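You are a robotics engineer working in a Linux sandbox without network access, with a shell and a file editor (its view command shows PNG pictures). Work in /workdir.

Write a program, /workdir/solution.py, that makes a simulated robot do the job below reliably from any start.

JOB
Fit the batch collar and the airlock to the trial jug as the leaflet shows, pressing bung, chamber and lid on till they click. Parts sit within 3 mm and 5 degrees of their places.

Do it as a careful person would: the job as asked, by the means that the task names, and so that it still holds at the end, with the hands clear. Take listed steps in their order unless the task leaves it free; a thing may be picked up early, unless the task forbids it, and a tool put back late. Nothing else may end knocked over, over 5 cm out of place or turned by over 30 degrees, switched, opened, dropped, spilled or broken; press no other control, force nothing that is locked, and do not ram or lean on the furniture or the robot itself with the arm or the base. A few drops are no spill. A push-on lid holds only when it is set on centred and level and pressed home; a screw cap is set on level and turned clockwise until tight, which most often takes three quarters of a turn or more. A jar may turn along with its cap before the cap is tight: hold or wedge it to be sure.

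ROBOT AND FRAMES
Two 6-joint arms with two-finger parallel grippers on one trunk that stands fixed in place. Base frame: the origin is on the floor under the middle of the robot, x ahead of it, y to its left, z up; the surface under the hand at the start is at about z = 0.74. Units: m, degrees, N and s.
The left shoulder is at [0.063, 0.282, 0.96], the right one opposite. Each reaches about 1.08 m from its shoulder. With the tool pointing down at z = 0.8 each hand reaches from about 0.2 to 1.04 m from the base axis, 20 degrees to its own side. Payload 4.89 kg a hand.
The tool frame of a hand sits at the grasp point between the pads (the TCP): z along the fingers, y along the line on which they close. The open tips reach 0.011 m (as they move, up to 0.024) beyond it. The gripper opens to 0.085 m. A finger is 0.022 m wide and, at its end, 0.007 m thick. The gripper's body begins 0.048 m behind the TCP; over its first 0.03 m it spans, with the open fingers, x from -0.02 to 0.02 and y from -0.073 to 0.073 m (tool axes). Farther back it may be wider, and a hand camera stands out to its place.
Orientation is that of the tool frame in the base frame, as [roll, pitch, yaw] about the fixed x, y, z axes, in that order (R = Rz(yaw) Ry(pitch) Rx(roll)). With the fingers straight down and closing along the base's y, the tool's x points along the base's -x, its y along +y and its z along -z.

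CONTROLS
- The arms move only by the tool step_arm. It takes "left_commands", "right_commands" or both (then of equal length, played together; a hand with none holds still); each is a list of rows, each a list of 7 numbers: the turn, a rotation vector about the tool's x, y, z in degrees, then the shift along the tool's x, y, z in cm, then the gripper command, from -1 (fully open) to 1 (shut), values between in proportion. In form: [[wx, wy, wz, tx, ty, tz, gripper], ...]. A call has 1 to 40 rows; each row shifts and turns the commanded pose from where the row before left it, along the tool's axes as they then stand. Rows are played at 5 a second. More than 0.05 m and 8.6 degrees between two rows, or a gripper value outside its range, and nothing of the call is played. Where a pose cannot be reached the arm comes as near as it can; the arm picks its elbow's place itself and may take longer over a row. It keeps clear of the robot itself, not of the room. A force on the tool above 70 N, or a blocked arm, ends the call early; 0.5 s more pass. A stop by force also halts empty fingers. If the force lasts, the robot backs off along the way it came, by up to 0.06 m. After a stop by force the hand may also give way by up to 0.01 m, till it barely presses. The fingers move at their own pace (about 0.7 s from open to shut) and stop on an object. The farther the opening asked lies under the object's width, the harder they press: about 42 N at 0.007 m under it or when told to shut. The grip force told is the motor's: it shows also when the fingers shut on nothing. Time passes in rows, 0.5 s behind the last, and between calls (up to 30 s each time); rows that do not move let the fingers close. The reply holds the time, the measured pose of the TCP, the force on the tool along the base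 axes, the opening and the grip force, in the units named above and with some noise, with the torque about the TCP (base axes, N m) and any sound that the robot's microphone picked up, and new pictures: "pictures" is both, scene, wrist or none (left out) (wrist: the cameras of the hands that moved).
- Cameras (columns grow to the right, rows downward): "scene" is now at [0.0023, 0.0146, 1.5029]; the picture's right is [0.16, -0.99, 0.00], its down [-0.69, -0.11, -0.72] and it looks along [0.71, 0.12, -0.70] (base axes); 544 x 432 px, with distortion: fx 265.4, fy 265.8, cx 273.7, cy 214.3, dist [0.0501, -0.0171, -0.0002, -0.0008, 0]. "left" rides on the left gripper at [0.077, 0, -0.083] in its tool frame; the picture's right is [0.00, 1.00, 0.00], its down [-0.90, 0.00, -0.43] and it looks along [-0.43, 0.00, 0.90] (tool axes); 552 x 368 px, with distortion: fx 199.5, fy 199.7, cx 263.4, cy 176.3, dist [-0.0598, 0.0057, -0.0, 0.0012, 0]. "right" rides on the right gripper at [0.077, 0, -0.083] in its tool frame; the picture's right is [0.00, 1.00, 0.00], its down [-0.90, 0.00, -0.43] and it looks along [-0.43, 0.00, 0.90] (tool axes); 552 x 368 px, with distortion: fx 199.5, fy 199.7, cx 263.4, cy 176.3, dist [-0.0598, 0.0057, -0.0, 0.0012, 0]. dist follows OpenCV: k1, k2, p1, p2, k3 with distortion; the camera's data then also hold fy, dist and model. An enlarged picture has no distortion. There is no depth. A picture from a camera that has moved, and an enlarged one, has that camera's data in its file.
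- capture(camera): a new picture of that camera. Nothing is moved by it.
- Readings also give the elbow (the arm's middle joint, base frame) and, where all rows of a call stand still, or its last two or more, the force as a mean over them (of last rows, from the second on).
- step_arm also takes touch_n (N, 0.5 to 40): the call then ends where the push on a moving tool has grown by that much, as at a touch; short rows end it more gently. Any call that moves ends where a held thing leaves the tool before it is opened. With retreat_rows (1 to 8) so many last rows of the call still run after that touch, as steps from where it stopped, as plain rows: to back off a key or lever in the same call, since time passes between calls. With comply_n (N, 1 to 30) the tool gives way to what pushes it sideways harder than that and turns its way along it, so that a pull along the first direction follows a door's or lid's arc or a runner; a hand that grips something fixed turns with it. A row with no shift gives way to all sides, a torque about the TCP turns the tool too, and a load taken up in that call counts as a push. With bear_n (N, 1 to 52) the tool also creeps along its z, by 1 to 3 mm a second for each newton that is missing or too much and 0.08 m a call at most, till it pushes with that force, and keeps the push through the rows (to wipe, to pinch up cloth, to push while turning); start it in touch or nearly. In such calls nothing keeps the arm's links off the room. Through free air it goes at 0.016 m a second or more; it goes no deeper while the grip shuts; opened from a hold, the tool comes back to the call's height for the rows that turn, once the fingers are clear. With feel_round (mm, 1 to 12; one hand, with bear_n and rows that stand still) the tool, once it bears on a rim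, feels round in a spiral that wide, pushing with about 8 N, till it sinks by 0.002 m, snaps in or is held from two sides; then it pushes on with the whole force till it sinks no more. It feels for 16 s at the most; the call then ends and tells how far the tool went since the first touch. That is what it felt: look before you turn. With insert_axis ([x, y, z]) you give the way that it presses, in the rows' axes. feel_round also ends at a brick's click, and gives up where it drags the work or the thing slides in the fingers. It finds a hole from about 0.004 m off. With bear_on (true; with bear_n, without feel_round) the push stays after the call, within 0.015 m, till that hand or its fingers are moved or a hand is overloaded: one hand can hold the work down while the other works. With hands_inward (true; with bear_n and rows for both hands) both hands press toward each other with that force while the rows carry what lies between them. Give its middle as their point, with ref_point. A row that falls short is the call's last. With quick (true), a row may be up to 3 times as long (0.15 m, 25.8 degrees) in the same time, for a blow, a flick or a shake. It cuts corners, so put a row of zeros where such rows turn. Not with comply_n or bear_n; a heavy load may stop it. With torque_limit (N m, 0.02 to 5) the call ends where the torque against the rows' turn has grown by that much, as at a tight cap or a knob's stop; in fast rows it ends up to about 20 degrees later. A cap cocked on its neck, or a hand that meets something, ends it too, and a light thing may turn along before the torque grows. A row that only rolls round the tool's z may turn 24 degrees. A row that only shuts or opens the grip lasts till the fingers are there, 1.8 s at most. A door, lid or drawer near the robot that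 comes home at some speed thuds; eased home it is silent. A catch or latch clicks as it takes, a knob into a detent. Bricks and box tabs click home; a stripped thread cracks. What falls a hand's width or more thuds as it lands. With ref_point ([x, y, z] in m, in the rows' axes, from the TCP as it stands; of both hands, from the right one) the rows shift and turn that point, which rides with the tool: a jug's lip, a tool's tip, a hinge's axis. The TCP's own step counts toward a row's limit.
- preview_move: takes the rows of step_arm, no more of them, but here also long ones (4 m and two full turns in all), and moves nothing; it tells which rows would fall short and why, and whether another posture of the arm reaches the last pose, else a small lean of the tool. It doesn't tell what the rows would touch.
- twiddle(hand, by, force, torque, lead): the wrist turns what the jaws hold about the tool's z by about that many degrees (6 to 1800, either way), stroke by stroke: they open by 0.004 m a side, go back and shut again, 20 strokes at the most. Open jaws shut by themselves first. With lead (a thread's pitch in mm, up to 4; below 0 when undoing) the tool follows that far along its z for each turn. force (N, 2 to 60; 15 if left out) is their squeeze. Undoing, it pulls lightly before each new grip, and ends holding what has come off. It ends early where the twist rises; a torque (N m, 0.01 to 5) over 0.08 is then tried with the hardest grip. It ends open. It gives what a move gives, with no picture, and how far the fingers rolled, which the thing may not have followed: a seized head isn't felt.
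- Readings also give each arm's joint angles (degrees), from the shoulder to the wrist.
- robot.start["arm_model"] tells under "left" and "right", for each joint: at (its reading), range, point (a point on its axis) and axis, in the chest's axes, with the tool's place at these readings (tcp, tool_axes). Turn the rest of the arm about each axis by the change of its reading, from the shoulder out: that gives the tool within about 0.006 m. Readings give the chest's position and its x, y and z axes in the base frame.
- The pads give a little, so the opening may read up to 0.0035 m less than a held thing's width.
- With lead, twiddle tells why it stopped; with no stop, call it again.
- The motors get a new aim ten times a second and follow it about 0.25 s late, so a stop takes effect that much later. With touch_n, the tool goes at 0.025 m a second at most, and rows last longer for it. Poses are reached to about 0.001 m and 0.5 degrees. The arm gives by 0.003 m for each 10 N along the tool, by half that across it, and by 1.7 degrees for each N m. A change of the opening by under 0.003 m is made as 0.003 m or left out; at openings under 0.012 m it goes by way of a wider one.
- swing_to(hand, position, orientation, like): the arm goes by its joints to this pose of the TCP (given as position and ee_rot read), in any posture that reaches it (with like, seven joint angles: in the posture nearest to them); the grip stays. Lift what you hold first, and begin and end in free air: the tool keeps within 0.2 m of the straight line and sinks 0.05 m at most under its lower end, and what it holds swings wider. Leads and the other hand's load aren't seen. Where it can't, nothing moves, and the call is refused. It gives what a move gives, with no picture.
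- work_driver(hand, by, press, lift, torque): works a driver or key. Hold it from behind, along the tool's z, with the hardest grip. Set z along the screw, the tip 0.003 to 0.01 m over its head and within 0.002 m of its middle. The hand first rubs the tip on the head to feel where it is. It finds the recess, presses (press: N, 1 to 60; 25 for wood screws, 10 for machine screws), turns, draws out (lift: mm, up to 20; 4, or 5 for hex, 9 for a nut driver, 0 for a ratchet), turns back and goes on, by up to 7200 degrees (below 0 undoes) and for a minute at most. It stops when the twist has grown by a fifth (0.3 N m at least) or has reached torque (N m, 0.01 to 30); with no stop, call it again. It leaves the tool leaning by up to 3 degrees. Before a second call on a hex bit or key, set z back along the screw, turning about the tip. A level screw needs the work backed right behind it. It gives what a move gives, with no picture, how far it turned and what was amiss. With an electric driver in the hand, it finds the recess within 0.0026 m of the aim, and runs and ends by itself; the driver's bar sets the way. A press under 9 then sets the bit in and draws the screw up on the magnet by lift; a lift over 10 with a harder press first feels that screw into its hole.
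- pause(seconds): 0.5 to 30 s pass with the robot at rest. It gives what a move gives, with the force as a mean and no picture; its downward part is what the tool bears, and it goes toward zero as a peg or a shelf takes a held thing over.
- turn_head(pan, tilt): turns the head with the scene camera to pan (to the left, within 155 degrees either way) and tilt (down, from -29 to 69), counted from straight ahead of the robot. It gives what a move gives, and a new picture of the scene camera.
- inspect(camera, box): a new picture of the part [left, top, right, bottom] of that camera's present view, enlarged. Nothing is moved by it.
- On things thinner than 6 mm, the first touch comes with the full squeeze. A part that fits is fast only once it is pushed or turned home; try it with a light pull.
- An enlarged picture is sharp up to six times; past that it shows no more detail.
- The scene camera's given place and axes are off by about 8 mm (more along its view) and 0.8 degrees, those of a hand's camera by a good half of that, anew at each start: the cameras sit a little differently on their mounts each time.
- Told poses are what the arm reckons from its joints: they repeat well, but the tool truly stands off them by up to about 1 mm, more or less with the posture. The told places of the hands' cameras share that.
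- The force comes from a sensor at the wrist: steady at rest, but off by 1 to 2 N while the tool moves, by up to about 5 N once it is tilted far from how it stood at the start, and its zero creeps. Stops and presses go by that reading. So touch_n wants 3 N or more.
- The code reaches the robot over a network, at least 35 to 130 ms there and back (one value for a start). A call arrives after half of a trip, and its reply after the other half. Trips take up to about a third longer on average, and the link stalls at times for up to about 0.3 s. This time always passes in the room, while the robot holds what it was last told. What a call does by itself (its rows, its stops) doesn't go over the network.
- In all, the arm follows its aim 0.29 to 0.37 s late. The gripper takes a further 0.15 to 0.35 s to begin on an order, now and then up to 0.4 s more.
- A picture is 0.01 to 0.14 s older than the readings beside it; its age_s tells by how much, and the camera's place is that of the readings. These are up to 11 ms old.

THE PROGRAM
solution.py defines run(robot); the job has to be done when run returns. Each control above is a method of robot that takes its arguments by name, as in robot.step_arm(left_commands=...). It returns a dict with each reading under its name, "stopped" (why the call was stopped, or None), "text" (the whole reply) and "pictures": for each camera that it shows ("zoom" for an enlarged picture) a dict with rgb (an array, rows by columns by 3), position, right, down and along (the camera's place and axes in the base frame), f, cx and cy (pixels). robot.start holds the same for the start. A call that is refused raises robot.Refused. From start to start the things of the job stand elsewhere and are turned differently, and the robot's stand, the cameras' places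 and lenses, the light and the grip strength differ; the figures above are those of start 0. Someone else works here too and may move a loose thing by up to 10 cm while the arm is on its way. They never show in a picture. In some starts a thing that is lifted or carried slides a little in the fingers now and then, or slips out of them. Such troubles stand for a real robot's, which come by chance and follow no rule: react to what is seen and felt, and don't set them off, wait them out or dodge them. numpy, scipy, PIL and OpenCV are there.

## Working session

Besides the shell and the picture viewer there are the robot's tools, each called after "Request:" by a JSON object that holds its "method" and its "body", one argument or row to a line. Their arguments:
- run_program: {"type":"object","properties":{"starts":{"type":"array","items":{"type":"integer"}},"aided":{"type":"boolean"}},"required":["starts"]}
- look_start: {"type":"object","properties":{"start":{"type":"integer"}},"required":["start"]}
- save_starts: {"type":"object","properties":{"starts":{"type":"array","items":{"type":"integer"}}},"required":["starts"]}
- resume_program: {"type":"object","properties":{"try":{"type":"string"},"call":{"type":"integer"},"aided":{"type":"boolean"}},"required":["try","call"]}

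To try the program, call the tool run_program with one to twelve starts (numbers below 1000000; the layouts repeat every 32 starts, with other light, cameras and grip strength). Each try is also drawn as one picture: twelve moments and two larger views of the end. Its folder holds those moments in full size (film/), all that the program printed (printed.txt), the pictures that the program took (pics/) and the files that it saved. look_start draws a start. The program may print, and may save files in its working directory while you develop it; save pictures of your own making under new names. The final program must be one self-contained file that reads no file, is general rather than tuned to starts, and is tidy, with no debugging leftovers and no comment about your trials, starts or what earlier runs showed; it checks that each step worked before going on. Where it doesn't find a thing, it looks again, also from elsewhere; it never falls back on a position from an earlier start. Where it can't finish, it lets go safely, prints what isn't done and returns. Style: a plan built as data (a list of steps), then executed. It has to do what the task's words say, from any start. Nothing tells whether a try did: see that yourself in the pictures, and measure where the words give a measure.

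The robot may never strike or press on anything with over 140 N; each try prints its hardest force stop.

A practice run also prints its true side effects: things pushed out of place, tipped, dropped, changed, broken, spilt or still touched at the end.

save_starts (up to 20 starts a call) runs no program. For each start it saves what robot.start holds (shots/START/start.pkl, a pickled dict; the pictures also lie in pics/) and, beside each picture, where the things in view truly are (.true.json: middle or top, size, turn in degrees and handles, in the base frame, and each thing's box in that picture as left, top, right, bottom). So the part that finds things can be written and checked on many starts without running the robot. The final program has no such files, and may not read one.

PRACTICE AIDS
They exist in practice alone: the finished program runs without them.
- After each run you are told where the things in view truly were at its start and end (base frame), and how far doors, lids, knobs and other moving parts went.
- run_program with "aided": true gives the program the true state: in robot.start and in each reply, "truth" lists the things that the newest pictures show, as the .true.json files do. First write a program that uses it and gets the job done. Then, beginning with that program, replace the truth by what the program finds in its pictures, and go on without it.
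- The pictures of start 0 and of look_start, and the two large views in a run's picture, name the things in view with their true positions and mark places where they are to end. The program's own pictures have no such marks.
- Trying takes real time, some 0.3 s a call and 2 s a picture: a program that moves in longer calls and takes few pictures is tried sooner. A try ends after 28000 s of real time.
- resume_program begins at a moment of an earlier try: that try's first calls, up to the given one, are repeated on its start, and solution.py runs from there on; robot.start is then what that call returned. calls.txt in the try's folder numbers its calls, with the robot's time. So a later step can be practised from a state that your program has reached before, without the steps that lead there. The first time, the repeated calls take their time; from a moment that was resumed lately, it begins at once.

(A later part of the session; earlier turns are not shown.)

```bash
cd /workdir && ls . src dev runs && cat src/01_shapes.py src/02_vision.py
```

```text
.:
dev
pics
runs
shots
solution.py
src
start0

dev:
all.py
base.py
cols.py
kin0.py
lay.py
load.py
m.png
meas.py
mont.py
t.py
t_cal.py
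t_cal2.py
t_plan.py
t_sur.py
t_sur2.py

runs:
002_start1
003_start0
004_start0
005_start0
006_start0
007_start0
007_start11
007_start14
007_start2
007_start4
007_start6
007_start7
007_start9

src:
01_shapes.py
02_vision.py
03_measure.py
04_bench.py
05_arm.py
06_rig.py
07_grasps.py
09_plan.py
"""Fit the batch collar and the airlock to the trial jug, in the leaflet's order."""
from dataclasses import dataclass, field, replace

import cv2
import numpy as np
from scipy import ndimage
from scipy.optimize import least_squares
from scipy.spatial.transform import Rotation

# ---------------------------------------------------------------- geometry

UP = np.array([0.0, 0.0, 1.0])
TABLE = 0.74
HANDS = ("left", "right")


class Setback(Exception):
    """An attempt did not work out; the step may be tried again."""


class Stuck(Exception):
    """The job cannot go on."""


def unit(v):
    return v / np.maximum(np.linalg.norm(v, axis=-1, keepdims=True), 1e-12)


def turn(vector):
    return Rotation.from_rotvec(vector).as_matrix()


def heading(degrees):
    return np.array([np.cos(np.radians(degrees)), np.sin(np.radians(degrees)), 0.0])


def angle_between(a, b):
    return np.degrees(np.arccos(np.clip(a @ b, -1, 1)))


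def turn_onto(a, b):
    """The least rotation that takes direction a to direction b."""
    return turn(unit(np.cross(a, b)) * np.radians(angle_between(a, b)))


def across(axis):
    """Two unit vectors square to an axis and to each other."""
    first = unit(np.cross(axis, np.eye(3)[np.argmin(np.abs(axis))]))
    return first, np.cross(axis, first)


def pointing(yaw, tilt):
    """Tool axes: fingers down, leant toward the heading yaw by tilt, closing level."""
    return turn(UP * np.radians(yaw)) @ turn([0, -np.radians(tilt), 0]) @ np.diag([-1.0, 1, -1])


@dataclass
class Pose:
    """The place and the axes of a tool."""
    at: np.ndarray
    axes: np.ndarray

    def point(self, local):
        return self.at + np.asarray(local) @ self.axes.T

    def shifted(self, by):
        return Pose(self.at + by, self.axes)

    def carrying(self, local):
        return Pose(self.point(local.at), self.axes @ local.axes)


@dataclass
class Place:
    """Where a round thing is: the middle of its lower end, and its axis from there."""
    foot: np.ndarray
    axis: np.ndarray

    def point(self, height):
        return self.foot + height * self.axis

    def within(self, pose):
        return Place((self.foot - pose.at) @ pose.axes, self.axis @ pose.axes)

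    def carried_by(self, pose):
        return Place(pose.point(self.foot), pose.axes @ self.axis)

    def ring(self, radius, height, count=64):
        a, b = across(self.axis)
        angles = np.linspace(0, 2 * np.pi, count, endpoint=False)[:, None]
        return self.point(height) + radius * (np.cos(angles) * a + np.sin(angles) * b)


@dataclass(frozen=True)
class Shape:
    """A round thing as convex pieces, each a list of (radius, height) from its lower end."""
    name: str
    pieces: tuple

    @property
    def height(self):
        return max(h for piece in self.pieces for _, h in piece)

    @property
    def radius(self):
        return max(r for piece in self.pieces for r, _ in piece)

    def middle(self, place):
        return place.point(self.height / 2)

    def clouds(self, place):
        return [np.vstack([place.ring(r, h) for r, h in piece]) for piece in self.pieces]

    def resting(self, xy, axis):
        """Its place on the table with its middle over xy."""
        place = Place(np.array([xy[0], xy[1], 0.0]) - axis * self.height / 2, axis)
        lowest = min(cloud[:, 2].min() for cloud in self.clouds(place))
        return Place(place.foot + (TABLE - lowest) * UP, axis)


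def shape(name, *pieces_mm):
    return Shape(name, tuple(tuple((r / 1000, h / 1000) for r, h in p) for p in pieces_mm))


COLLAR = shape("batch collar", [(23.2, 0), (23.7, 0.5), (23.7, 17.5), (23.2, 18)])
BUNG = shape("drilled bung", [(12.5, 0), (13.4, 1.3), (17, 31), (16, 32)])
CHAMBER = shape("airlock chamber", [(7.8, 16.7), (17.8, 25.8), (17.8, 95)],
                [(3.6, 0), (4.55, 1), (4.55, 20)])
BELL = shape("float bell", [(12, 0), (12, 43), (11, 44)])
LID = shape("vented lid", [(21, 0), (21, 12), (20, 13)])
JUG = shape("trial jug", [(57, 0), (57, 150), (48, 172), (37, 190), (25, 204), (25, 210)],
            [(19, 210), (19, 240)])
PARTS = (COLLAR, BUNG, CHAMBER, BELL, LID)

FLANGE_TOP, FLANGE_RADII = 0.210, (0.019, 0.025)
FILL_LINE = 0.0555

PAD_WIDTH, PAD_LENGTH, PAD_RUBBER, PAD_CORNER = 0.022, 0.0375, 0.0015, 0.005
FULL_OPENING = 0.0852
CAMERA_MOUNT = Pose(np.array([0.077, 0, -0.083]),
                    Rotation.from_euler("xyz", [-25.5, 0, 90], degrees=True).as_matrix())


def tip_reach(opening):
    """How far the finger tips stand beyond the TCP; the links swing them out as they shut."""
    return np.sqrt(0.0571 ** 2 - (opening / 2 - 0.0053) ** 2) - 0.0323


# ---------------------------------------------------------------- pictures

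class Camera:
    """A camera's place, axes (right, down, along) and lens."""

    def __init__(self, pose, picture, size):
        self.pose, self.size = pose, size
        self.focal = np.array([picture["f"], picture.get("fy", picture["f"])])
        self.centre = np.array([picture["cx"], picture["cy"]])
        self.dist = picture.get("dist")

    def project(self, points):
        local = (np.asarray(points) - self.pose.at) @ self.pose.axes
        xy = local[..., :2] / np.maximum(local[..., 2:], 1e-4)
        if self.dist is not None:
            k1, k2, p1, p2, k3 = self.dist
            x, y = xy[..., 0], xy[..., 1]
            r2 = np.minimum(x * x + y * y, 5.0)
            gain = 1 + r2 * (k1 + r2 * (k2 + r2 * k3))
            xy = np.stack([x * gain + 2 * p1 * x * y + p2 * (r2 + 2 * x * x),
                           y * gain + p1 * (r2 + 2 * y * y) + 2 * p2 * x * y], -1)
        return xy * self.focal + self.centre

    def shows(self, pixels, border=0):
        return ((pixels >= border) & (pixels <= np.array(self.size) - 1 - border)).all(-1)

    def scale(self, point):
        """Pixels to a metre at that point."""
        return self.focal[0] / max((point - self.pose.at) @ self.pose.axes[:, 2], 1e-3)


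def corrected(pose, offset):
    return pose.carrying(Pose(offset[:3], turn(offset[3:])))


def ramp(value, low, high):
    return np.clip((value - low) / (high - low), 0, 1)


def sample(image, pixels):
    grid = np.atleast_2d(pixels)[None] if pixels.ndim < 3 else pixels
    values = cv2.remap(image, grid.astype(np.float32), None, cv2.INTER_LINEAR,
                       borderMode=cv2.BORDER_REPLICATE)
    return values[0] if pixels.ndim < 3 else values


class View(Camera):
    """A picture, its colours told relative to the table top's."""

    def __init__(self, pose, picture, table_tint=None):
        super().__init__(pose, picture, picture["rgb"].shape[1::-1])
        self.hidden = np.zeros(self.size[::-1], bool)
        self.rgb = cv2.GaussianBlur(picture["rgb"].astype(np.float32), (0, 0), 0.8)
        log = np.log(self.rgb + 6)
        self.light = log[..., 1]
        tint = np.stack([log[..., 0] - log[..., 1], log[..., 2] - log[..., 1]], -1)
        self.table_tint = self.teal_of(tint) if table_tint is None else table_tint
        self.red, self.blue = np.moveaxis((tint - self.table_tint).astype(np.float32), -1, 0)

    def teal_of(self, tint):
        teal = ((np.abs(tint[..., 0] + 0.55) < 0.33) & (np.abs(tint[..., 1] - 0.07) < 0.18)
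                & (self.light > 3.7))
        return np.median(tint[teal], 0) if teal.any() else np.array([-0.42, 0.08])

    def table(self):
        return (np.abs(self.red) < 0.11) & (np.abs(self.blue) < 0.075) & (self.light > 3.3) & ~self.hidden

    def hide(self, centres, radii):
        """Mark the pixels behind these balls as showing nothing of the bench."""
        mask = self.hidden.astype(np.uint8)
        for centre, radius in zip(centres, radii):
            depth = (centre - self.pose.at) @ self.pose.axes[:, 2]
            if depth > radius:
                stretch = np.linalg.norm(centre - self.pose.at) / depth
                cv2.circle(mask, np.round(self.project(centre)).astype(int).tolist(),
                           int(radius * self.scale(centre) * stretch), 1, -1)
        self.hidden = mask > 0

    def likeness(self, thing):
        """For each pixel, from 0 to 1, how much its colour is that thing's."""
        red, blue = self.red - 0.42, self.blue + 0.085
        strength, hue = np.hypot(red, blue), np.degrees(np.arctan2(blue, red))
        if thing is BELL:
            return ramp(self.blue, 0.05, 0.12) * ramp(self.red, 0.3, 0.15) * ramp(self.light, 3, 3.4)
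        if thing is CHAMBER:
            table = self.table()
            level = np.median(self.light[table]) if table.any() else self.light.mean()
            return (ramp(self.red, 0.1, 0.25) * ramp(strength, 0.4, 0.25)
                    * ramp(self.light - level, -0.1, 0.15))
        low, high = {COLLAR: (-115, -55), BUNG: (-50, -12), LID: (-16, 20), JUG: (-90, 20)}[thing]
        return (ramp(strength, 0.15, 0.35) * ramp(hue, low - 5, low + 5)
                * ramp(hue, high + 5, high - 5))


# ---------------------------------------------------------------- outlines

@dataclass
class Edges:
    """Points of a model that show as edges, with the way out of it in the picture."""
    points: np.ndarray
    normals: np.ndarray

    def only(self, keep):
        return Edges(self.points[keep], self.normals[keep])

    @staticmethod
    def joined(several):
        return Edges(np.vstack([e.points for e in several]), np.vstack([e.normals for e in several]))


def hull_of(camera, cloud):
    pixels = camera.project(cloud)
    corners = cv2.convexHull(pixels.astype(np.float32), returnPoints=False)[:, 0]
    return cloud[corners], pixels[corners]


def depth_in(camera, cloud, pixels):
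    """How many pixels each of these lies inside the outline of a convex cloud."""
    _, corners = hull_of(camera, cloud)
    normals = unit(np.roll(corners, -1, 0) - corners)[:, ::-1] * [1, -1]
    return ((corners * normals).sum(1) - pixels @ normals.T).min(1)


def outline(camera, clouds, spacing=5.0):
    """The edges of the joint outline of convex clouds."""
    found = []
    for cloud in clouds:
        points, pixels = hull_of(camera, cloud)
        sides = np.roll(pixels, -1, 0) - pixels
        ends = np.concatenate([[0], np.cumsum(np.linalg.norm(sides, axis=1))])
        along = np.linspace(0, ends[-1], int(np.clip(ends[-1] / spacing, 24, 200)), endpoint=False)
        side = np.searchsorted(ends, along, "right") - 1
        share = ((along - ends[side]) / np.diff(ends)[side])[:, None]
        edges = Edges(points[side] * (1 - share) + np.roll(points, -1, 0)[side] * share,
                      unit(sides[side])[:, ::-1] * [1, -1])
        for other in clouds:
            if other is not cloud:
                edges = edges.only(depth_in(camera, other, camera.project(edges.points)) < -1)
        found.append(edges)
    return Edges.joined(found)


def find_edges(view, inside, edges, reach):
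    """Along each normal, the pixel where the inside ends, and how plain that edge is."""
    pixels = view.project(edges.points)
    steps = np.arange(-reach - 3, reach + 3.01, 0.5)
    lines = pixels[:, None] + steps[None, :, None] * edges.normals[:, None]
    within, colour = sample(inside, lines), sample(view.rgb, lines)
    fall = (within[:, :-12] - within[:, 12:] + within[:, 3:-9] - within[:, 9:-3]) / 2
    change = np.linalg.norm(np.sqrt(colour[:, 4:-8]) - np.sqrt(colour[:, 8:-4]), axis=-1)
    score = (np.maximum(fall, 0) + 0.02) * np.sqrt(change) * (1 - 0.4 * (steps[6:-6] / reach) ** 2)
    best = score.argmax(1)
    rows = np.arange(len(best))
    window = colour[rows[:, None], best[:, None] + np.arange(13)]
    inner, outer = window[:, :2].mean(1, keepdims=True), window[:, -2:].mean(1, keepdims=True)
    share = ((window - outer) * (inner - outer)).sum(-1) / (((inner - outer) ** 2).sum(-1) + 1e-6)
    offset = steps[best + 6] + np.clip(share, 0, 1).sum(1) * 0.5 - 3.25
    found = pixels + offset[:, None] * edges.normals
    return found, ramp(score[rows, best], 0.03, 0.3) * view.shows(found, 3)


def fit_edges(view, inside, model, spread, reach):
    """Fit a model's values, zero give or take spread, to the edges in a picture.

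    model(values) gives its edges and a function from other values to their pixels.
    Returns the values and the share of the edges that the picture bears out.
    """
    values = np.zeros(len(spread))
    for span in (reach, reach, max(reach / 2, 3), max(reach / 4, 3), 3, 3):
        edges, pixels_at = model(values)
        if len(edges.points) < 8:
            return values, 0.0
        found, weight = find_edges(view, inside, edges, np.ceil(span))
        for _ in range(5):
            pixels = pixels_at(values)
            miss = ((found - pixels) * edges.normals).sum(1)
            slope = np.column_stack([((pixels_at(values + 0.01 * step) - pixels) * edges.normals).sum(1)
                                     for step in np.diag(spread)]) / 0.01
            trust = weight / (1 + (4 * miss / span) ** 2) ** 2 / (span / 2) ** 2
            values = values + spread * np.linalg.solve(
                slope.T @ (trust[:, None] * slope) + np.eye(len(spread)),
                slope.T @ (trust * miss) - values / spread)
    seen = view.shows(pixels, 3)
    return values, ((np.abs(miss) < 1.8) & (weight > 0.3)).sum() / max(seen.sum(), len(seen) / 2)


def moved(place, pivot, frame, values):
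    """A place shifted, and turned about a pivot, along the axes of a frame."""
    rotation = turn(frame @ values[3:])
    return Place(pivot + frame @ values[:3] + rotation @ (place.foot - pivot), rotation @ place.axis)


def fit_place(view, inside, edges_of, place, pivot, frame, spread, reach):
    """The place near the given one where edges_of(place) meets the picture's edges."""
    def model(values):
        edges = edges_of(moved(place, pivot, frame, values))
        arms = (edges.points - pivot - frame @ values[:3]) @ turn(frame @ values[3:])
        return edges, lambda v: view.project(pivot + frame @ v[:3] + arms @ turn(frame @ v[3:]).T)

    spread = np.concatenate([spread[:3], np.radians(spread[3:])])
    values, quality = fit_edges(view, inside, model, spread, max(3, reach * view.scale(pivot)))
    return moved(place, pivot, frame, values), quality


def silhouette(camera, clouds, shrink=1):
    mask = np.zeros((camera.size[1] // shrink, camera.size[0] // shrink), np.uint8)
    for cloud in clouds:
        corners = np.clip((hull_of(camera, cloud)[1] + 0.5) / shrink - 0.5, -4000, 4000)
        cv2.fillConvexPoly(mask, np.round(corners * 8).astype(np.int32), 1, shift=3)
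    return mask


def best_shift(inside, mask, rim, reach, shrink):
    """The shift in pixels that fills a mask best and leaves its rim empty, and that contrast."""
    small = cv2.resize(inside, mask.shape[::-1], interpolation=cv2.INTER_AREA)
    rim, reach = max(1, round(rim / shrink)), max(1, round(reach / shrink))
    border = cv2.dilate(mask, np.ones((2 * rim + 1, 2 * rim + 1))) - mask
    if not mask.any() or not border.any():
        return np.zeros(2), 0.0
    left, top, width, height = cv2.boundingRect(mask + border)
    kernel = (mask / mask.sum() - border / border.sum())[top:top + height, left:left + width]
    padded = np.pad(small, reach)[top:top + height + 2 * reach, left:left + width + 2 * reach]
    _, contrast, _, at = cv2.minMaxLoc(cv2.matchTemplate(padded, kernel.astype(np.float32),
                                                         cv2.TM_CCORR))
    return (np.array(at) - reach) * shrink, contrast


def level_shift(camera, point, pixels):
    """The level shift of a point that moves it by so many pixels."""
    def miss(xy):
        return camera.project(point + [*xy, 0]) - camera.project(point) - pixels
    return np.array([*least_squares(miss, [0, 0], x_scale=0.01).x, 0])
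```

```bash
cd /workdir && cat src/03_measure.py src/04_bench.py src/05_arm.py
```

```text
# ---------------------------------------------------------------- measuring

def pad_cloud(side):
    """The corners of an open finger's rubber pad, in the tool frame."""
    tip, arc = tip_reach(FULL_OPENING), np.linspace(0, np.pi / 2, 7)
    corner = np.column_stack([PAD_WIDTH / 2 - PAD_CORNER * (1 - np.cos(arc)),
                              tip - PAD_CORNER * (1 - np.sin(arc))])
    half = np.vstack([corner, [PAD_WIDTH / 2, tip - PAD_LENGTH]])
    face = np.vstack([half, half * [-1, 1]])
    return np.vstack([np.insert(face, 1, side * (FULL_OPENING / 2 + depth), axis=1)
                      for depth in (0, PAD_RUBBER)])


def calibrate(picture, table_tint):
    """Where a hand's camera truly sits in the tool frame, by a picture of the open fingers."""
    view = View(CAMERA_MOUNT, picture, table_tint)
    finger = (0.5 * ramp(view.red, 0.1, 0.3) - np.minimum(view.light, 4.9)).astype(np.float32)
    pads = [pad_cloud(side) for side in (-1, 1)]

    def pad_edges(pad):
        edges = outline(view, [pad], 2.5)
        return edges.only(edges.points[:, 2] > pad[:, 2].min() + 0.004)

    def pixels_at(points, offset):
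        return Camera(corrected(CAMERA_MOUNT, offset), picture, view.size).project(points)

    shifts = np.stack(np.meshgrid(*[np.arange(-50, 51, 2.0)] * 2), -1).reshape(-1, 1, 2)
    points, targets = [], []
    for pad in pads:
        edges = pad_edges(pad)
        pixels = view.project(edges.points) + shifts
        fall = sample(finger, pixels - 3 * edges.normals) - sample(finger, pixels + 3 * edges.normals)
        points.append(edges.points)
        targets.append(pixels[np.clip(fall, -0.5, 0.5).mean(1).argmax()])
    points, targets = np.vstack(points), np.vstack(targets)
    rough = least_squares(lambda v: (pixels_at(points, np.r_[v, 0, 0, 0]) - targets).ravel(),
                          np.zeros(3), x_scale=0.001).x
    rough = np.r_[rough, 0, 0, 0]

    def model(values):
        view.pose = corrected(CAMERA_MOUNT, rough + values)
        edges = Edges.joined([pad_edges(pad) for pad in pads])
        return edges, lambda v: pixels_at(edges.points, rough + v)

    values, quality = fit_edges(view, finger, model, np.array([0.003] * 3 + [0.008] * 3), 8)
    return corrected(CAMERA_MOUNT, rough + values), quality


def filled(likeness):
    return np.maximum(likeness, ndimage.binary_fill_holes(likeness > 0.5)).astype(np.float32)


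def resting_axes(part):
    """The ways a part may rest on the table: on its side, and on either end if it can."""
    rise = np.radians(-6.9 if part is BUNG else 0)
    lying = [np.cos(rise) * heading(yaw) - np.sin(rise) * UP for yaw in range(0, 360, 15)]
    return {CHAMBER: lying + [-UP], BUNG: [UP, -UP] + lying}.get(part, [UP] + lying[:12])


def locate(view, part, near, reach):
    """The place of a part that rests on the table within reach of a point, or None."""
    inside, scale = filled(view.likeness(part)), view.scale(near)
    shrink = int(np.clip(scale / 1200, 1, 4))

    def matched(place, span):
        mask = silhouette(view, part.clouds(place), shrink)
        shift, contrast = best_shift(inside, mask, 0.004 * scale, span * scale, shrink)
        return contrast, Place(place.foot + level_shift(view, part.middle(place), shift), place.axis)

    rough = sorted((matched(part.resting(near, axis), reach) for axis in resting_axes(part)),
                   key=lambda match: -match[0])
    best, best_quality = None, 0.68
    for contrast, place in rough[:4]:
        if contrast < max(0.3, rough[0][0] - 0.15):
            break
        place = matched(place, 0.005)[1]
        swing = 8 if abs(place.axis[2]) < 0.5 else 0.1
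        place, quality = fit_place(view, inside, lambda p: outline(view, part.clouds(p)), place,
                                   part.middle(place), np.eye(3),
                                   [0.004, 0.004, 0.0007, 0.3, 0.3, swing], 0.004)
        if quality > best_quality:
            best, best_quality = place, quality
    return best


# ---------------------------------------------------------------- the bench

BENCH_LOW, BENCH_HIGH = np.array([0.15, -0.65, TABLE]), np.array([1.25, 0.9, TABLE + 0.27])
CELL = 0.01


def lattice(low, high, step):
    axes = [np.arange(a, b + step / 2, step) for a, b in zip(low, high)]
    return np.stack(np.meshgrid(*axes, indexing="ij"), -1).astype(np.float32)


def read_at(view, image, points):
    """The values of an image where these points show; zero for points out of view."""
    pixels = view.project(points)
    seen = view.shows(pixels)
    columns, rows = np.round(pixels[seen]).astype(int).T
    values = np.zeros(seen.shape, np.float32)
    values[seen] = image[rows, columns]
    return values


def carve(views):
    """The table top's extent, and the cells over it that no view saw bare table through."""
    cells = lattice(BENCH_LOW, BENCH_HIGH, CELL)
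    solid = np.ones(cells.shape[:3], bool)
    for view in views:
        bare = cv2.distanceTransform(view.table().astype(np.uint8), cv2.DIST_L2, 3)
        points = cells[solid]
        depth = np.maximum((points - view.pose.at) @ view.pose.axes[:, 2], 0.02)
        solid[solid] = read_at(view, bare, points) < 0.7 + 0.004 * view.focal[0] / depth
    patches, _ = ndimage.label(ndimage.binary_opening(~solid[..., 0], iterations=2))
    if not patches.any():
        raise Stuck("the table was not seen")
    largest = patches == np.bincount(patches[patches > 0]).argmax()
    top = np.zeros(largest.shape, np.uint8)
    corners = cv2.boxPoints(cv2.minAreaRect(cv2.findNonZero(largest.astype(np.uint8))))
    cv2.fillConvexPoly(top, np.round(corners).astype(np.int32), 1)
    return top > 0, solid


def sightings(views, thing, top, jug=None):
    """Where on the table the views agree on a patch of a thing's colour and size, best first."""
    step = CELL / 2
    spots = lattice(BENCH_LOW[:2], BENCH_HIGH[:2], step)
    heights = (0.02, 0.07, 0.12) if thing is JUG else (min(thing.height / 2, thing.radius),)
    votes = np.zeros(spots.shape[:2], np.float32)
    for view in views:
        likeness = view.likeness(thing).astype(np.float32)
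        if thing is JUG:
            likeness = cv2.morphologyEx(likeness, cv2.MORPH_CLOSE, np.ones((7, 7)))
        else:
            likeness = filled(likeness * small_patches(view, likeness, thing))
        votes += np.min([read_at(view, likeness, np.insert(spots, 2, TABLE + h, axis=2))
                         for h in heights], 0) / len(views)
    offsets = lattice([-0.08, -0.08], [0.08, 0.08], step)
    half_length = 0.022 if thing is CHAMBER else 0
    contrast = np.zeros_like(votes)
    for yaw in range(0, 180, 15 if thing is CHAMBER else 180):
        way = heading(yaw)[:2]
        along = np.clip(offsets @ way, -half_length, half_length)
        beyond = np.linalg.norm(offsets - along[..., None] * way, axis=-1) - thing.radius
        core, rim = beyond < -0.002, (beyond > 0.005) & (beyond < 0.018)
        contrast = np.maximum(contrast, cv2.filter2D(votes, -1, core / core.sum() - rim / rim.sum()))
    contrast *= np.kron(top, np.ones((2, 2)))[:votes.shape[0], :votes.shape[1]]
    if jug is not None:
        gap = np.linalg.norm(spots - jug[:2], axis=-1)
        contrast *= (gap > JUG.radius) * (1 - 0.6 * ramp(gap, 0.35, 0.5))
    found = []
    while len(found) < 3 and contrast.max() > 0.07:
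        best = spots[np.unravel_index(contrast.argmax(), contrast.shape)]
        found.append(np.array([*best, TABLE + heights[0]], float))
        contrast[np.linalg.norm(spots - best, axis=-1) < 0.05] = 0
    return found


def small_patches(view, likeness, thing):
    """The patches of a colour that stand against the table and are about that thing's size."""
    count, labels, stats, _ = cv2.connectedComponentsWithStats((likeness > 0.4).astype(np.uint8))
    grown = cv2.dilate(labels.astype(np.uint16), np.ones((9, 9)))
    rim = (labels == 0) & (grown > 0)
    on_table = (np.bincount(grown[rim], view.table()[rim], count)
                / np.maximum(np.bincount(grown[rim], minlength=count), 1))
    area = (2 * thing.radius * max(thing.height, 2 * thing.radius)
            * (view.focal[0] / (view.pose.at[2] - TABLE)) ** 2)
    keep = (on_table > 0.15) & (stats[:, 4] > 0.1 * area) & (stats[:, 4] < 3 * area)
    keep[0] = False
    return cv2.dilate(keep[labels].astype(np.uint8), np.ones((3, 3)))


def gap_to(thing, place, points):
    """How far these points lie outside a round thing, taken as a stack of cylinders."""
    height = (points - place.foot) @ place.axis
    out = np.linalg.norm(points - place.foot - height[..., None] * place.axis, axis=-1)
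    gaps = []
    for piece in thing.pieces:
        for (r0, h0), (r1, h1) in zip(piece, piece[1:]):
            if h1 - h0 > 0.002:
                side, end = out - max(r0, r1), np.maximum(h0 - height, height - h1)
                gaps.append(np.hypot(np.maximum(side, 0), np.maximum(end, 0))
                            + np.minimum(np.maximum(side, end), 0))
    return np.min(gaps, 0)


class Bench:
    """What is known of the table: its extent, the fixed clutter, and the job's things."""

    def __init__(self):
        self.places, self.leads, self.fitted = {}, {}, []
        self.top = self.solid = self.gaps = None

    def chart(self, views, loose):
        """Take in a survey: the clutter, the jug, and leads to where each loose part is."""
        self.top, self.solid = carve(views)
        jugs = sightings(views, JUG, self.top)
        if not jugs:
            raise Setback("the jug was not seen")
        for part in loose:
            self.leads[part] = sightings(views, part, self.top, jugs[0])
            self.places.pop(part, None)
        self.note(JUG, JUG.resting(jugs[0], UP))

    def put(self, thing, place):
        """Record a thing's place; the parts that sit on the jug go along with it."""
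        if thing is JUG and JUG in self.places:
            for part in self.fitted:
                self.places[part] = Place(self.places[part].foot + place.foot - self.places[JUG].foot, UP)
        self.places[thing] = place

    def note(self, thing, place):
        """Record a thing found in the survey, and keep as clutter whatever else stands there."""
        self.put(thing, place)
        level = lattice(BENCH_LOW, [*BENCH_HIGH[:2], TABLE], CELL)[:, :, 0]
        level[..., 2] = min(thing.middle(place)[2], TABLE + 0.05)
        self.solid[gap_to(thing, place, level) < (0.028 if thing is JUG else 0.018)] = False
        footprint = self.solid[..., 0] & ndimage.binary_erosion(self.top, iterations=3)
        footprint = ndimage.binary_opening(footprint, np.ones((2, 2)))
        clutter = self.solid & ndimage.binary_dilation(footprint, iterations=2)[..., None]
        clutter[..., 0] &= footprint
        for level in range(1, clutter.shape[2]):
            clutter[..., level] &= ndimage.binary_dilation(clutter[..., level - 1])
        self.gaps = ndimage.distance_transform_edt(~clutter) * CELL - CELL / 4

    def gap(self, points, skip=()):
        """How far these points are from all that stands on the table."""
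        near = np.clip(points, BENCH_LOW, BENCH_HIGH)
        cells = np.moveaxis((near - BENCH_LOW) / CELL, -1, 0)
        gaps = np.hypot(ndimage.map_coordinates(self.gaps, cells, order=1, mode="nearest"),
                        np.linalg.norm(points - near, axis=-1))
        for thing, place in self.places.items():
            if thing not in skip:
                gaps = np.minimum(gaps, gap_to(thing, place, points))
        return gaps

    def free_spots(self, room, skip=()):
        """Points of the table top with so much room round them."""
        floor = lattice(BENCH_LOW, [*BENCH_HIGH[:2], TABLE], CELL)[:, :, 0]
        inner = ndimage.distance_transform_edt(np.pad(self.top, 1))[1:-1, 1:-1] * CELL > room
        spots = floor[::3, ::3][inner[::3, ::3]].astype(float)
        return spots[self.gap(spots + 0.01 * UP, skip) > room]


# ---------------------------------------------------------------- the arms

UPPER_ARM, FOREARM, WRIST_SIDE, WRIST_LINK, WRIST_TO_TCP = 0.425, 0.392, 0.134, 0.1, 0.242
JOINT_LOW = np.radians([-100, -60, 14, -60, 22, -171])
JOINT_HIGH = np.radians([100, 105, 152, 262, 158, 171])
JOINT_LEVERS = np.array([0.7, 0.7, 0.5, 0.3, 0.3, 0.2])


def inward(hand):
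    return 1 if hand == "right" else -1


def shoulder(hand):
    return np.array([0.06, -0.42 * inward(hand), 0.96])


def dot(a, b):
    return (a * b).sum(-1)


def joints_for(hand, pose):
    """The joint angles, elbow up, for one pose or an array of poses; NaN out of reach."""
    sign, along, side = inward(hand), pose.axes[..., 2], pose.axes[..., 0]
    wrist = pose.at - WRIST_TO_TCP * along - shoulder(hand)
    with np.errstate(invalid="ignore"):
        swing = (np.arctan2(wrist[..., 1], wrist[..., 0])
                 - sign * np.arcsin(WRIST_SIDE / np.linalg.norm(wrist[..., :2], axis=-1)))
        out = np.stack([np.cos(swing), np.sin(swing), 0 * swing], -1)
        normal = np.cross(UP, out)
        link = unit(np.cross(along, normal))
        far, high = dot(wrist - WRIST_LINK * link, out), (wrist - WRIST_LINK * link)[..., 2]
        elbow = np.arccos((far ** 2 + high ** 2 - UPPER_ARM ** 2 - FOREARM ** 2)
                          / (2 * UPPER_ARM * FOREARM))
        lean = np.arctan2(far, high) - np.arctan2(FOREARM * np.sin(elbow),
                                                  UPPER_ARM + FOREARM * np.cos(elbow))
        pitch = (lean + elbow + np.arctan2(link[..., 2], dot(link, out)) + 1.35) % (2 * np.pi) - 1.35
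        roll = sign * np.arctan2(dot(np.cross(side, link), along), -dot(link, side))
        return np.stack([sign * swing, lean, elbow, pitch, np.arccos(sign * dot(along, normal)), roll], -1)


def within_limits(joints, margin=0.0):
    return ((joints > JOINT_LOW + margin) & (joints < JOINT_HIGH - margin)).all(-1)


def forward(hand, joints):
    """The tool's pose at these joint angles, and the arm as balls: centres and radii."""
    sign = inward(hand)
    swing, lean, bend, pitch, yaw, roll = np.moveaxis(np.asarray(joints)[..., None], -2, 0)
    out = np.concatenate([np.cos(swing), sign * np.sin(swing), 0 * swing], -1)
    normal = np.cross(UP, out)
    inner = sign * normal
    elbow = shoulder(hand) + UPPER_ARM * (np.sin(lean) * out + np.cos(lean) * UP)
    forearm = FOREARM * (np.sin(lean + bend) * out + np.cos(lean + bend) * UP)
    link = np.cos(lean + bend - pitch) * out - np.sin(lean + bend - pitch) * UP
    knee = elbow + forearm + WRIST_SIDE * inner
    wrist = knee + WRIST_LINK * link
    along = np.cos(yaw) * inner - np.sin(yaw) * np.cross(link, normal)
    side = -np.cos(roll) * link - sign * np.sin(roll) * np.cross(along, link)
    pose = Pose(wrist + WRIST_TO_TCP * along, np.stack([side, np.cross(along, side), along], -1))
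    balls = [(shoulder(hand) + k * (elbow - shoulder(hand)) + 0.138 * inner, 0.065) for k in (0.5, 0.75, 1)]
    balls += [(elbow + k * forearm + 0.007 * inner, 0.055 - 0.01 * k) for k in np.linspace(0, 1, 9)]
    balls += [(knee - k * inner, 0.045) for k in (0.045, 0.09, 0.145)]
    balls += [(knee + k * link, 0.045) for k in (-0.018, 0.025, 0.065)]
    balls += [(wrist + k * along, 0.043) for k in (-0.018, 0.02, 0.06, 0.1, 0.135)]
    return pose, np.stack([centre for centre, _ in balls], -2), np.array([r for _, r in balls])


def hand_balls(opening):
    """The gripper and its camera as rows of x, y, z, radius in the tool frame; finger ends last."""
    tip, half = tip_reach(opening), opening / 2
    balls = [(0, 0, -0.083, 0.038), (0.077, 0, -0.093, 0.026), (0.045, 0, -0.105, 0.025)]
    for side in (-1, 1):
        balls += [(0, side * 0.028, -0.062, 0.024), (0, side * (half + 0.012), -0.045, 0.022),
                  (0, side * (half + 0.012), tip - 0.04, 0.017)]
    for side in (-1, 1):
        balls += [(x, side * (half + y), tip - back, radius) for x in (-0.005, 0.005)
                  for y, back, radius in ((0.007, 0.02, 0.008), (0.004, 0.005, 0.006))]
    return np.array(balls)


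FINGER_ENDS = 8


@dataclass
class Space:
    """The room that one arm has: among the bench's things and beside the other arm."""
    hand: str
    bench: Bench
    other_joints: np.ndarray
    opening: float
    load: np.ndarray = field(default_factory=lambda: np.zeros((0, 4)))
    skip: tuple = ()

    def balls(self, hand, joints, local):
        pose, centres, radii = forward(hand, joints)
        tool = pose.at[..., None, :] + local[:, :3] @ np.swapaxes(pose.axes, -1, -2)
        return np.concatenate([centres, tool], -2), np.concatenate([radii, local[:, 3]])

    def clearance(self, joints, low=False):
        """The least gap at each posture; low lets the finger ends and the load near the table."""
        joints = np.atleast_2d(joints)
        gaps = np.full(len(joints), -1.0)
        valid = within_limits(joints, -0.05)
        if not valid.any():
            return gaps
        centres, radii = self.balls(self.hand, joints[valid],
                                    np.vstack([hand_balls(self.opening), self.load]))
        above = centres[..., 2] - TABLE - radii
        if low:
            above[:, -FINGER_ENDS - len(self.load):] = 1
        others, sizes = self.balls(other(self.hand), self.other_joints, hand_balls(FULL_OPENING))
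        others, sizes = others[::2], sizes[::2]
        apart = np.sqrt(np.maximum(dot(centres, centres)[..., None] + dot(others, others)
                                   - 2 * centres @ others.T, 0))
        gaps[valid] = np.min([self.bench.gap(centres, self.skip) - radii, above,
                              (apart - sizes).min(-1) - radii - 0.03], (0, 2))
        return gaps

    def raised(self, joints):
        """A posture, and others with the tool lifted and drawn back from it."""
        pose = forward(self.hand, joints)[0]
        back = unit((shoulder(self.hand) - pose.at) * [1, 1, 0])
        spots = np.array([pose.at + up * UP + draw * back for up in (0.04, 0.1, 0.2, 0.3, 0.4)
                          for draw in (0, 0.07, 0.2) if pose.at[2] + up < 1.28] or [pose.at])
        lifted = joints_for(self.hand, Pose(spots, np.broadcast_to(pose.axes, (len(spots), 3, 3))))
        lifted = lifted[within_limits(lifted) & (np.abs(lifted - joints) < 2).all(-1)]
        return [joints, *lifted]

    def route(self, start, goal):
        """The shortest chain of postures to the goal that keeps well clear, or None."""
        ends = np.array([start, goal])
        tips, room = forward(self.hand, ends)[0].at, self.clearance(ends)
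        high = joints_for(self.hand, Pose(shoulder(self.hand) + [0.5, 0.15 * inward(self.hand), 0.27],
                                          pointing(0, 0)))
        high[5] = (start[5] + goal[5]) / 2
        chains = [[start, a, *over, b, goal] for a in self.raised(start) for b in self.raised(goal)
                  for over in ([], [high])]
        chains.sort(key=lambda chain: sum(map(stride, chain, chain[1:])))
        spare = {}

        def clear(a, b, margin):
            key = a.tobytes() + b.tobytes()
            if key not in spare:
                joints = np.linspace(a, b, 2 + int(stride(a, b) / 0.02))
                away = np.linalg.norm(forward(self.hand, joints)[0].at[:, None] - tips, axis=-1)
                spare[key] = self.clearance(joints), (np.maximum(room - 0.004, 0.5 * room) + 0.2 * away).min(1)
            gaps, near_ends = spare[key]
            return (gaps > np.minimum(margin, near_ends) - 0.004).all()

        for margin in (0.04, 0.02, 0.008):
            for chain in chains:
                if all(clear(a, b, margin) for a, b in zip(chain, chain[1:])):
                    return [b for a, b in zip(chain, chain[1:]) if stride(a, b) > 0]
        return None


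def stride(a, b):
    """About how far the arm travels between two postures."""
    return np.linalg.norm((b - a) * JOINT_LEVERS, axis=-1)
```

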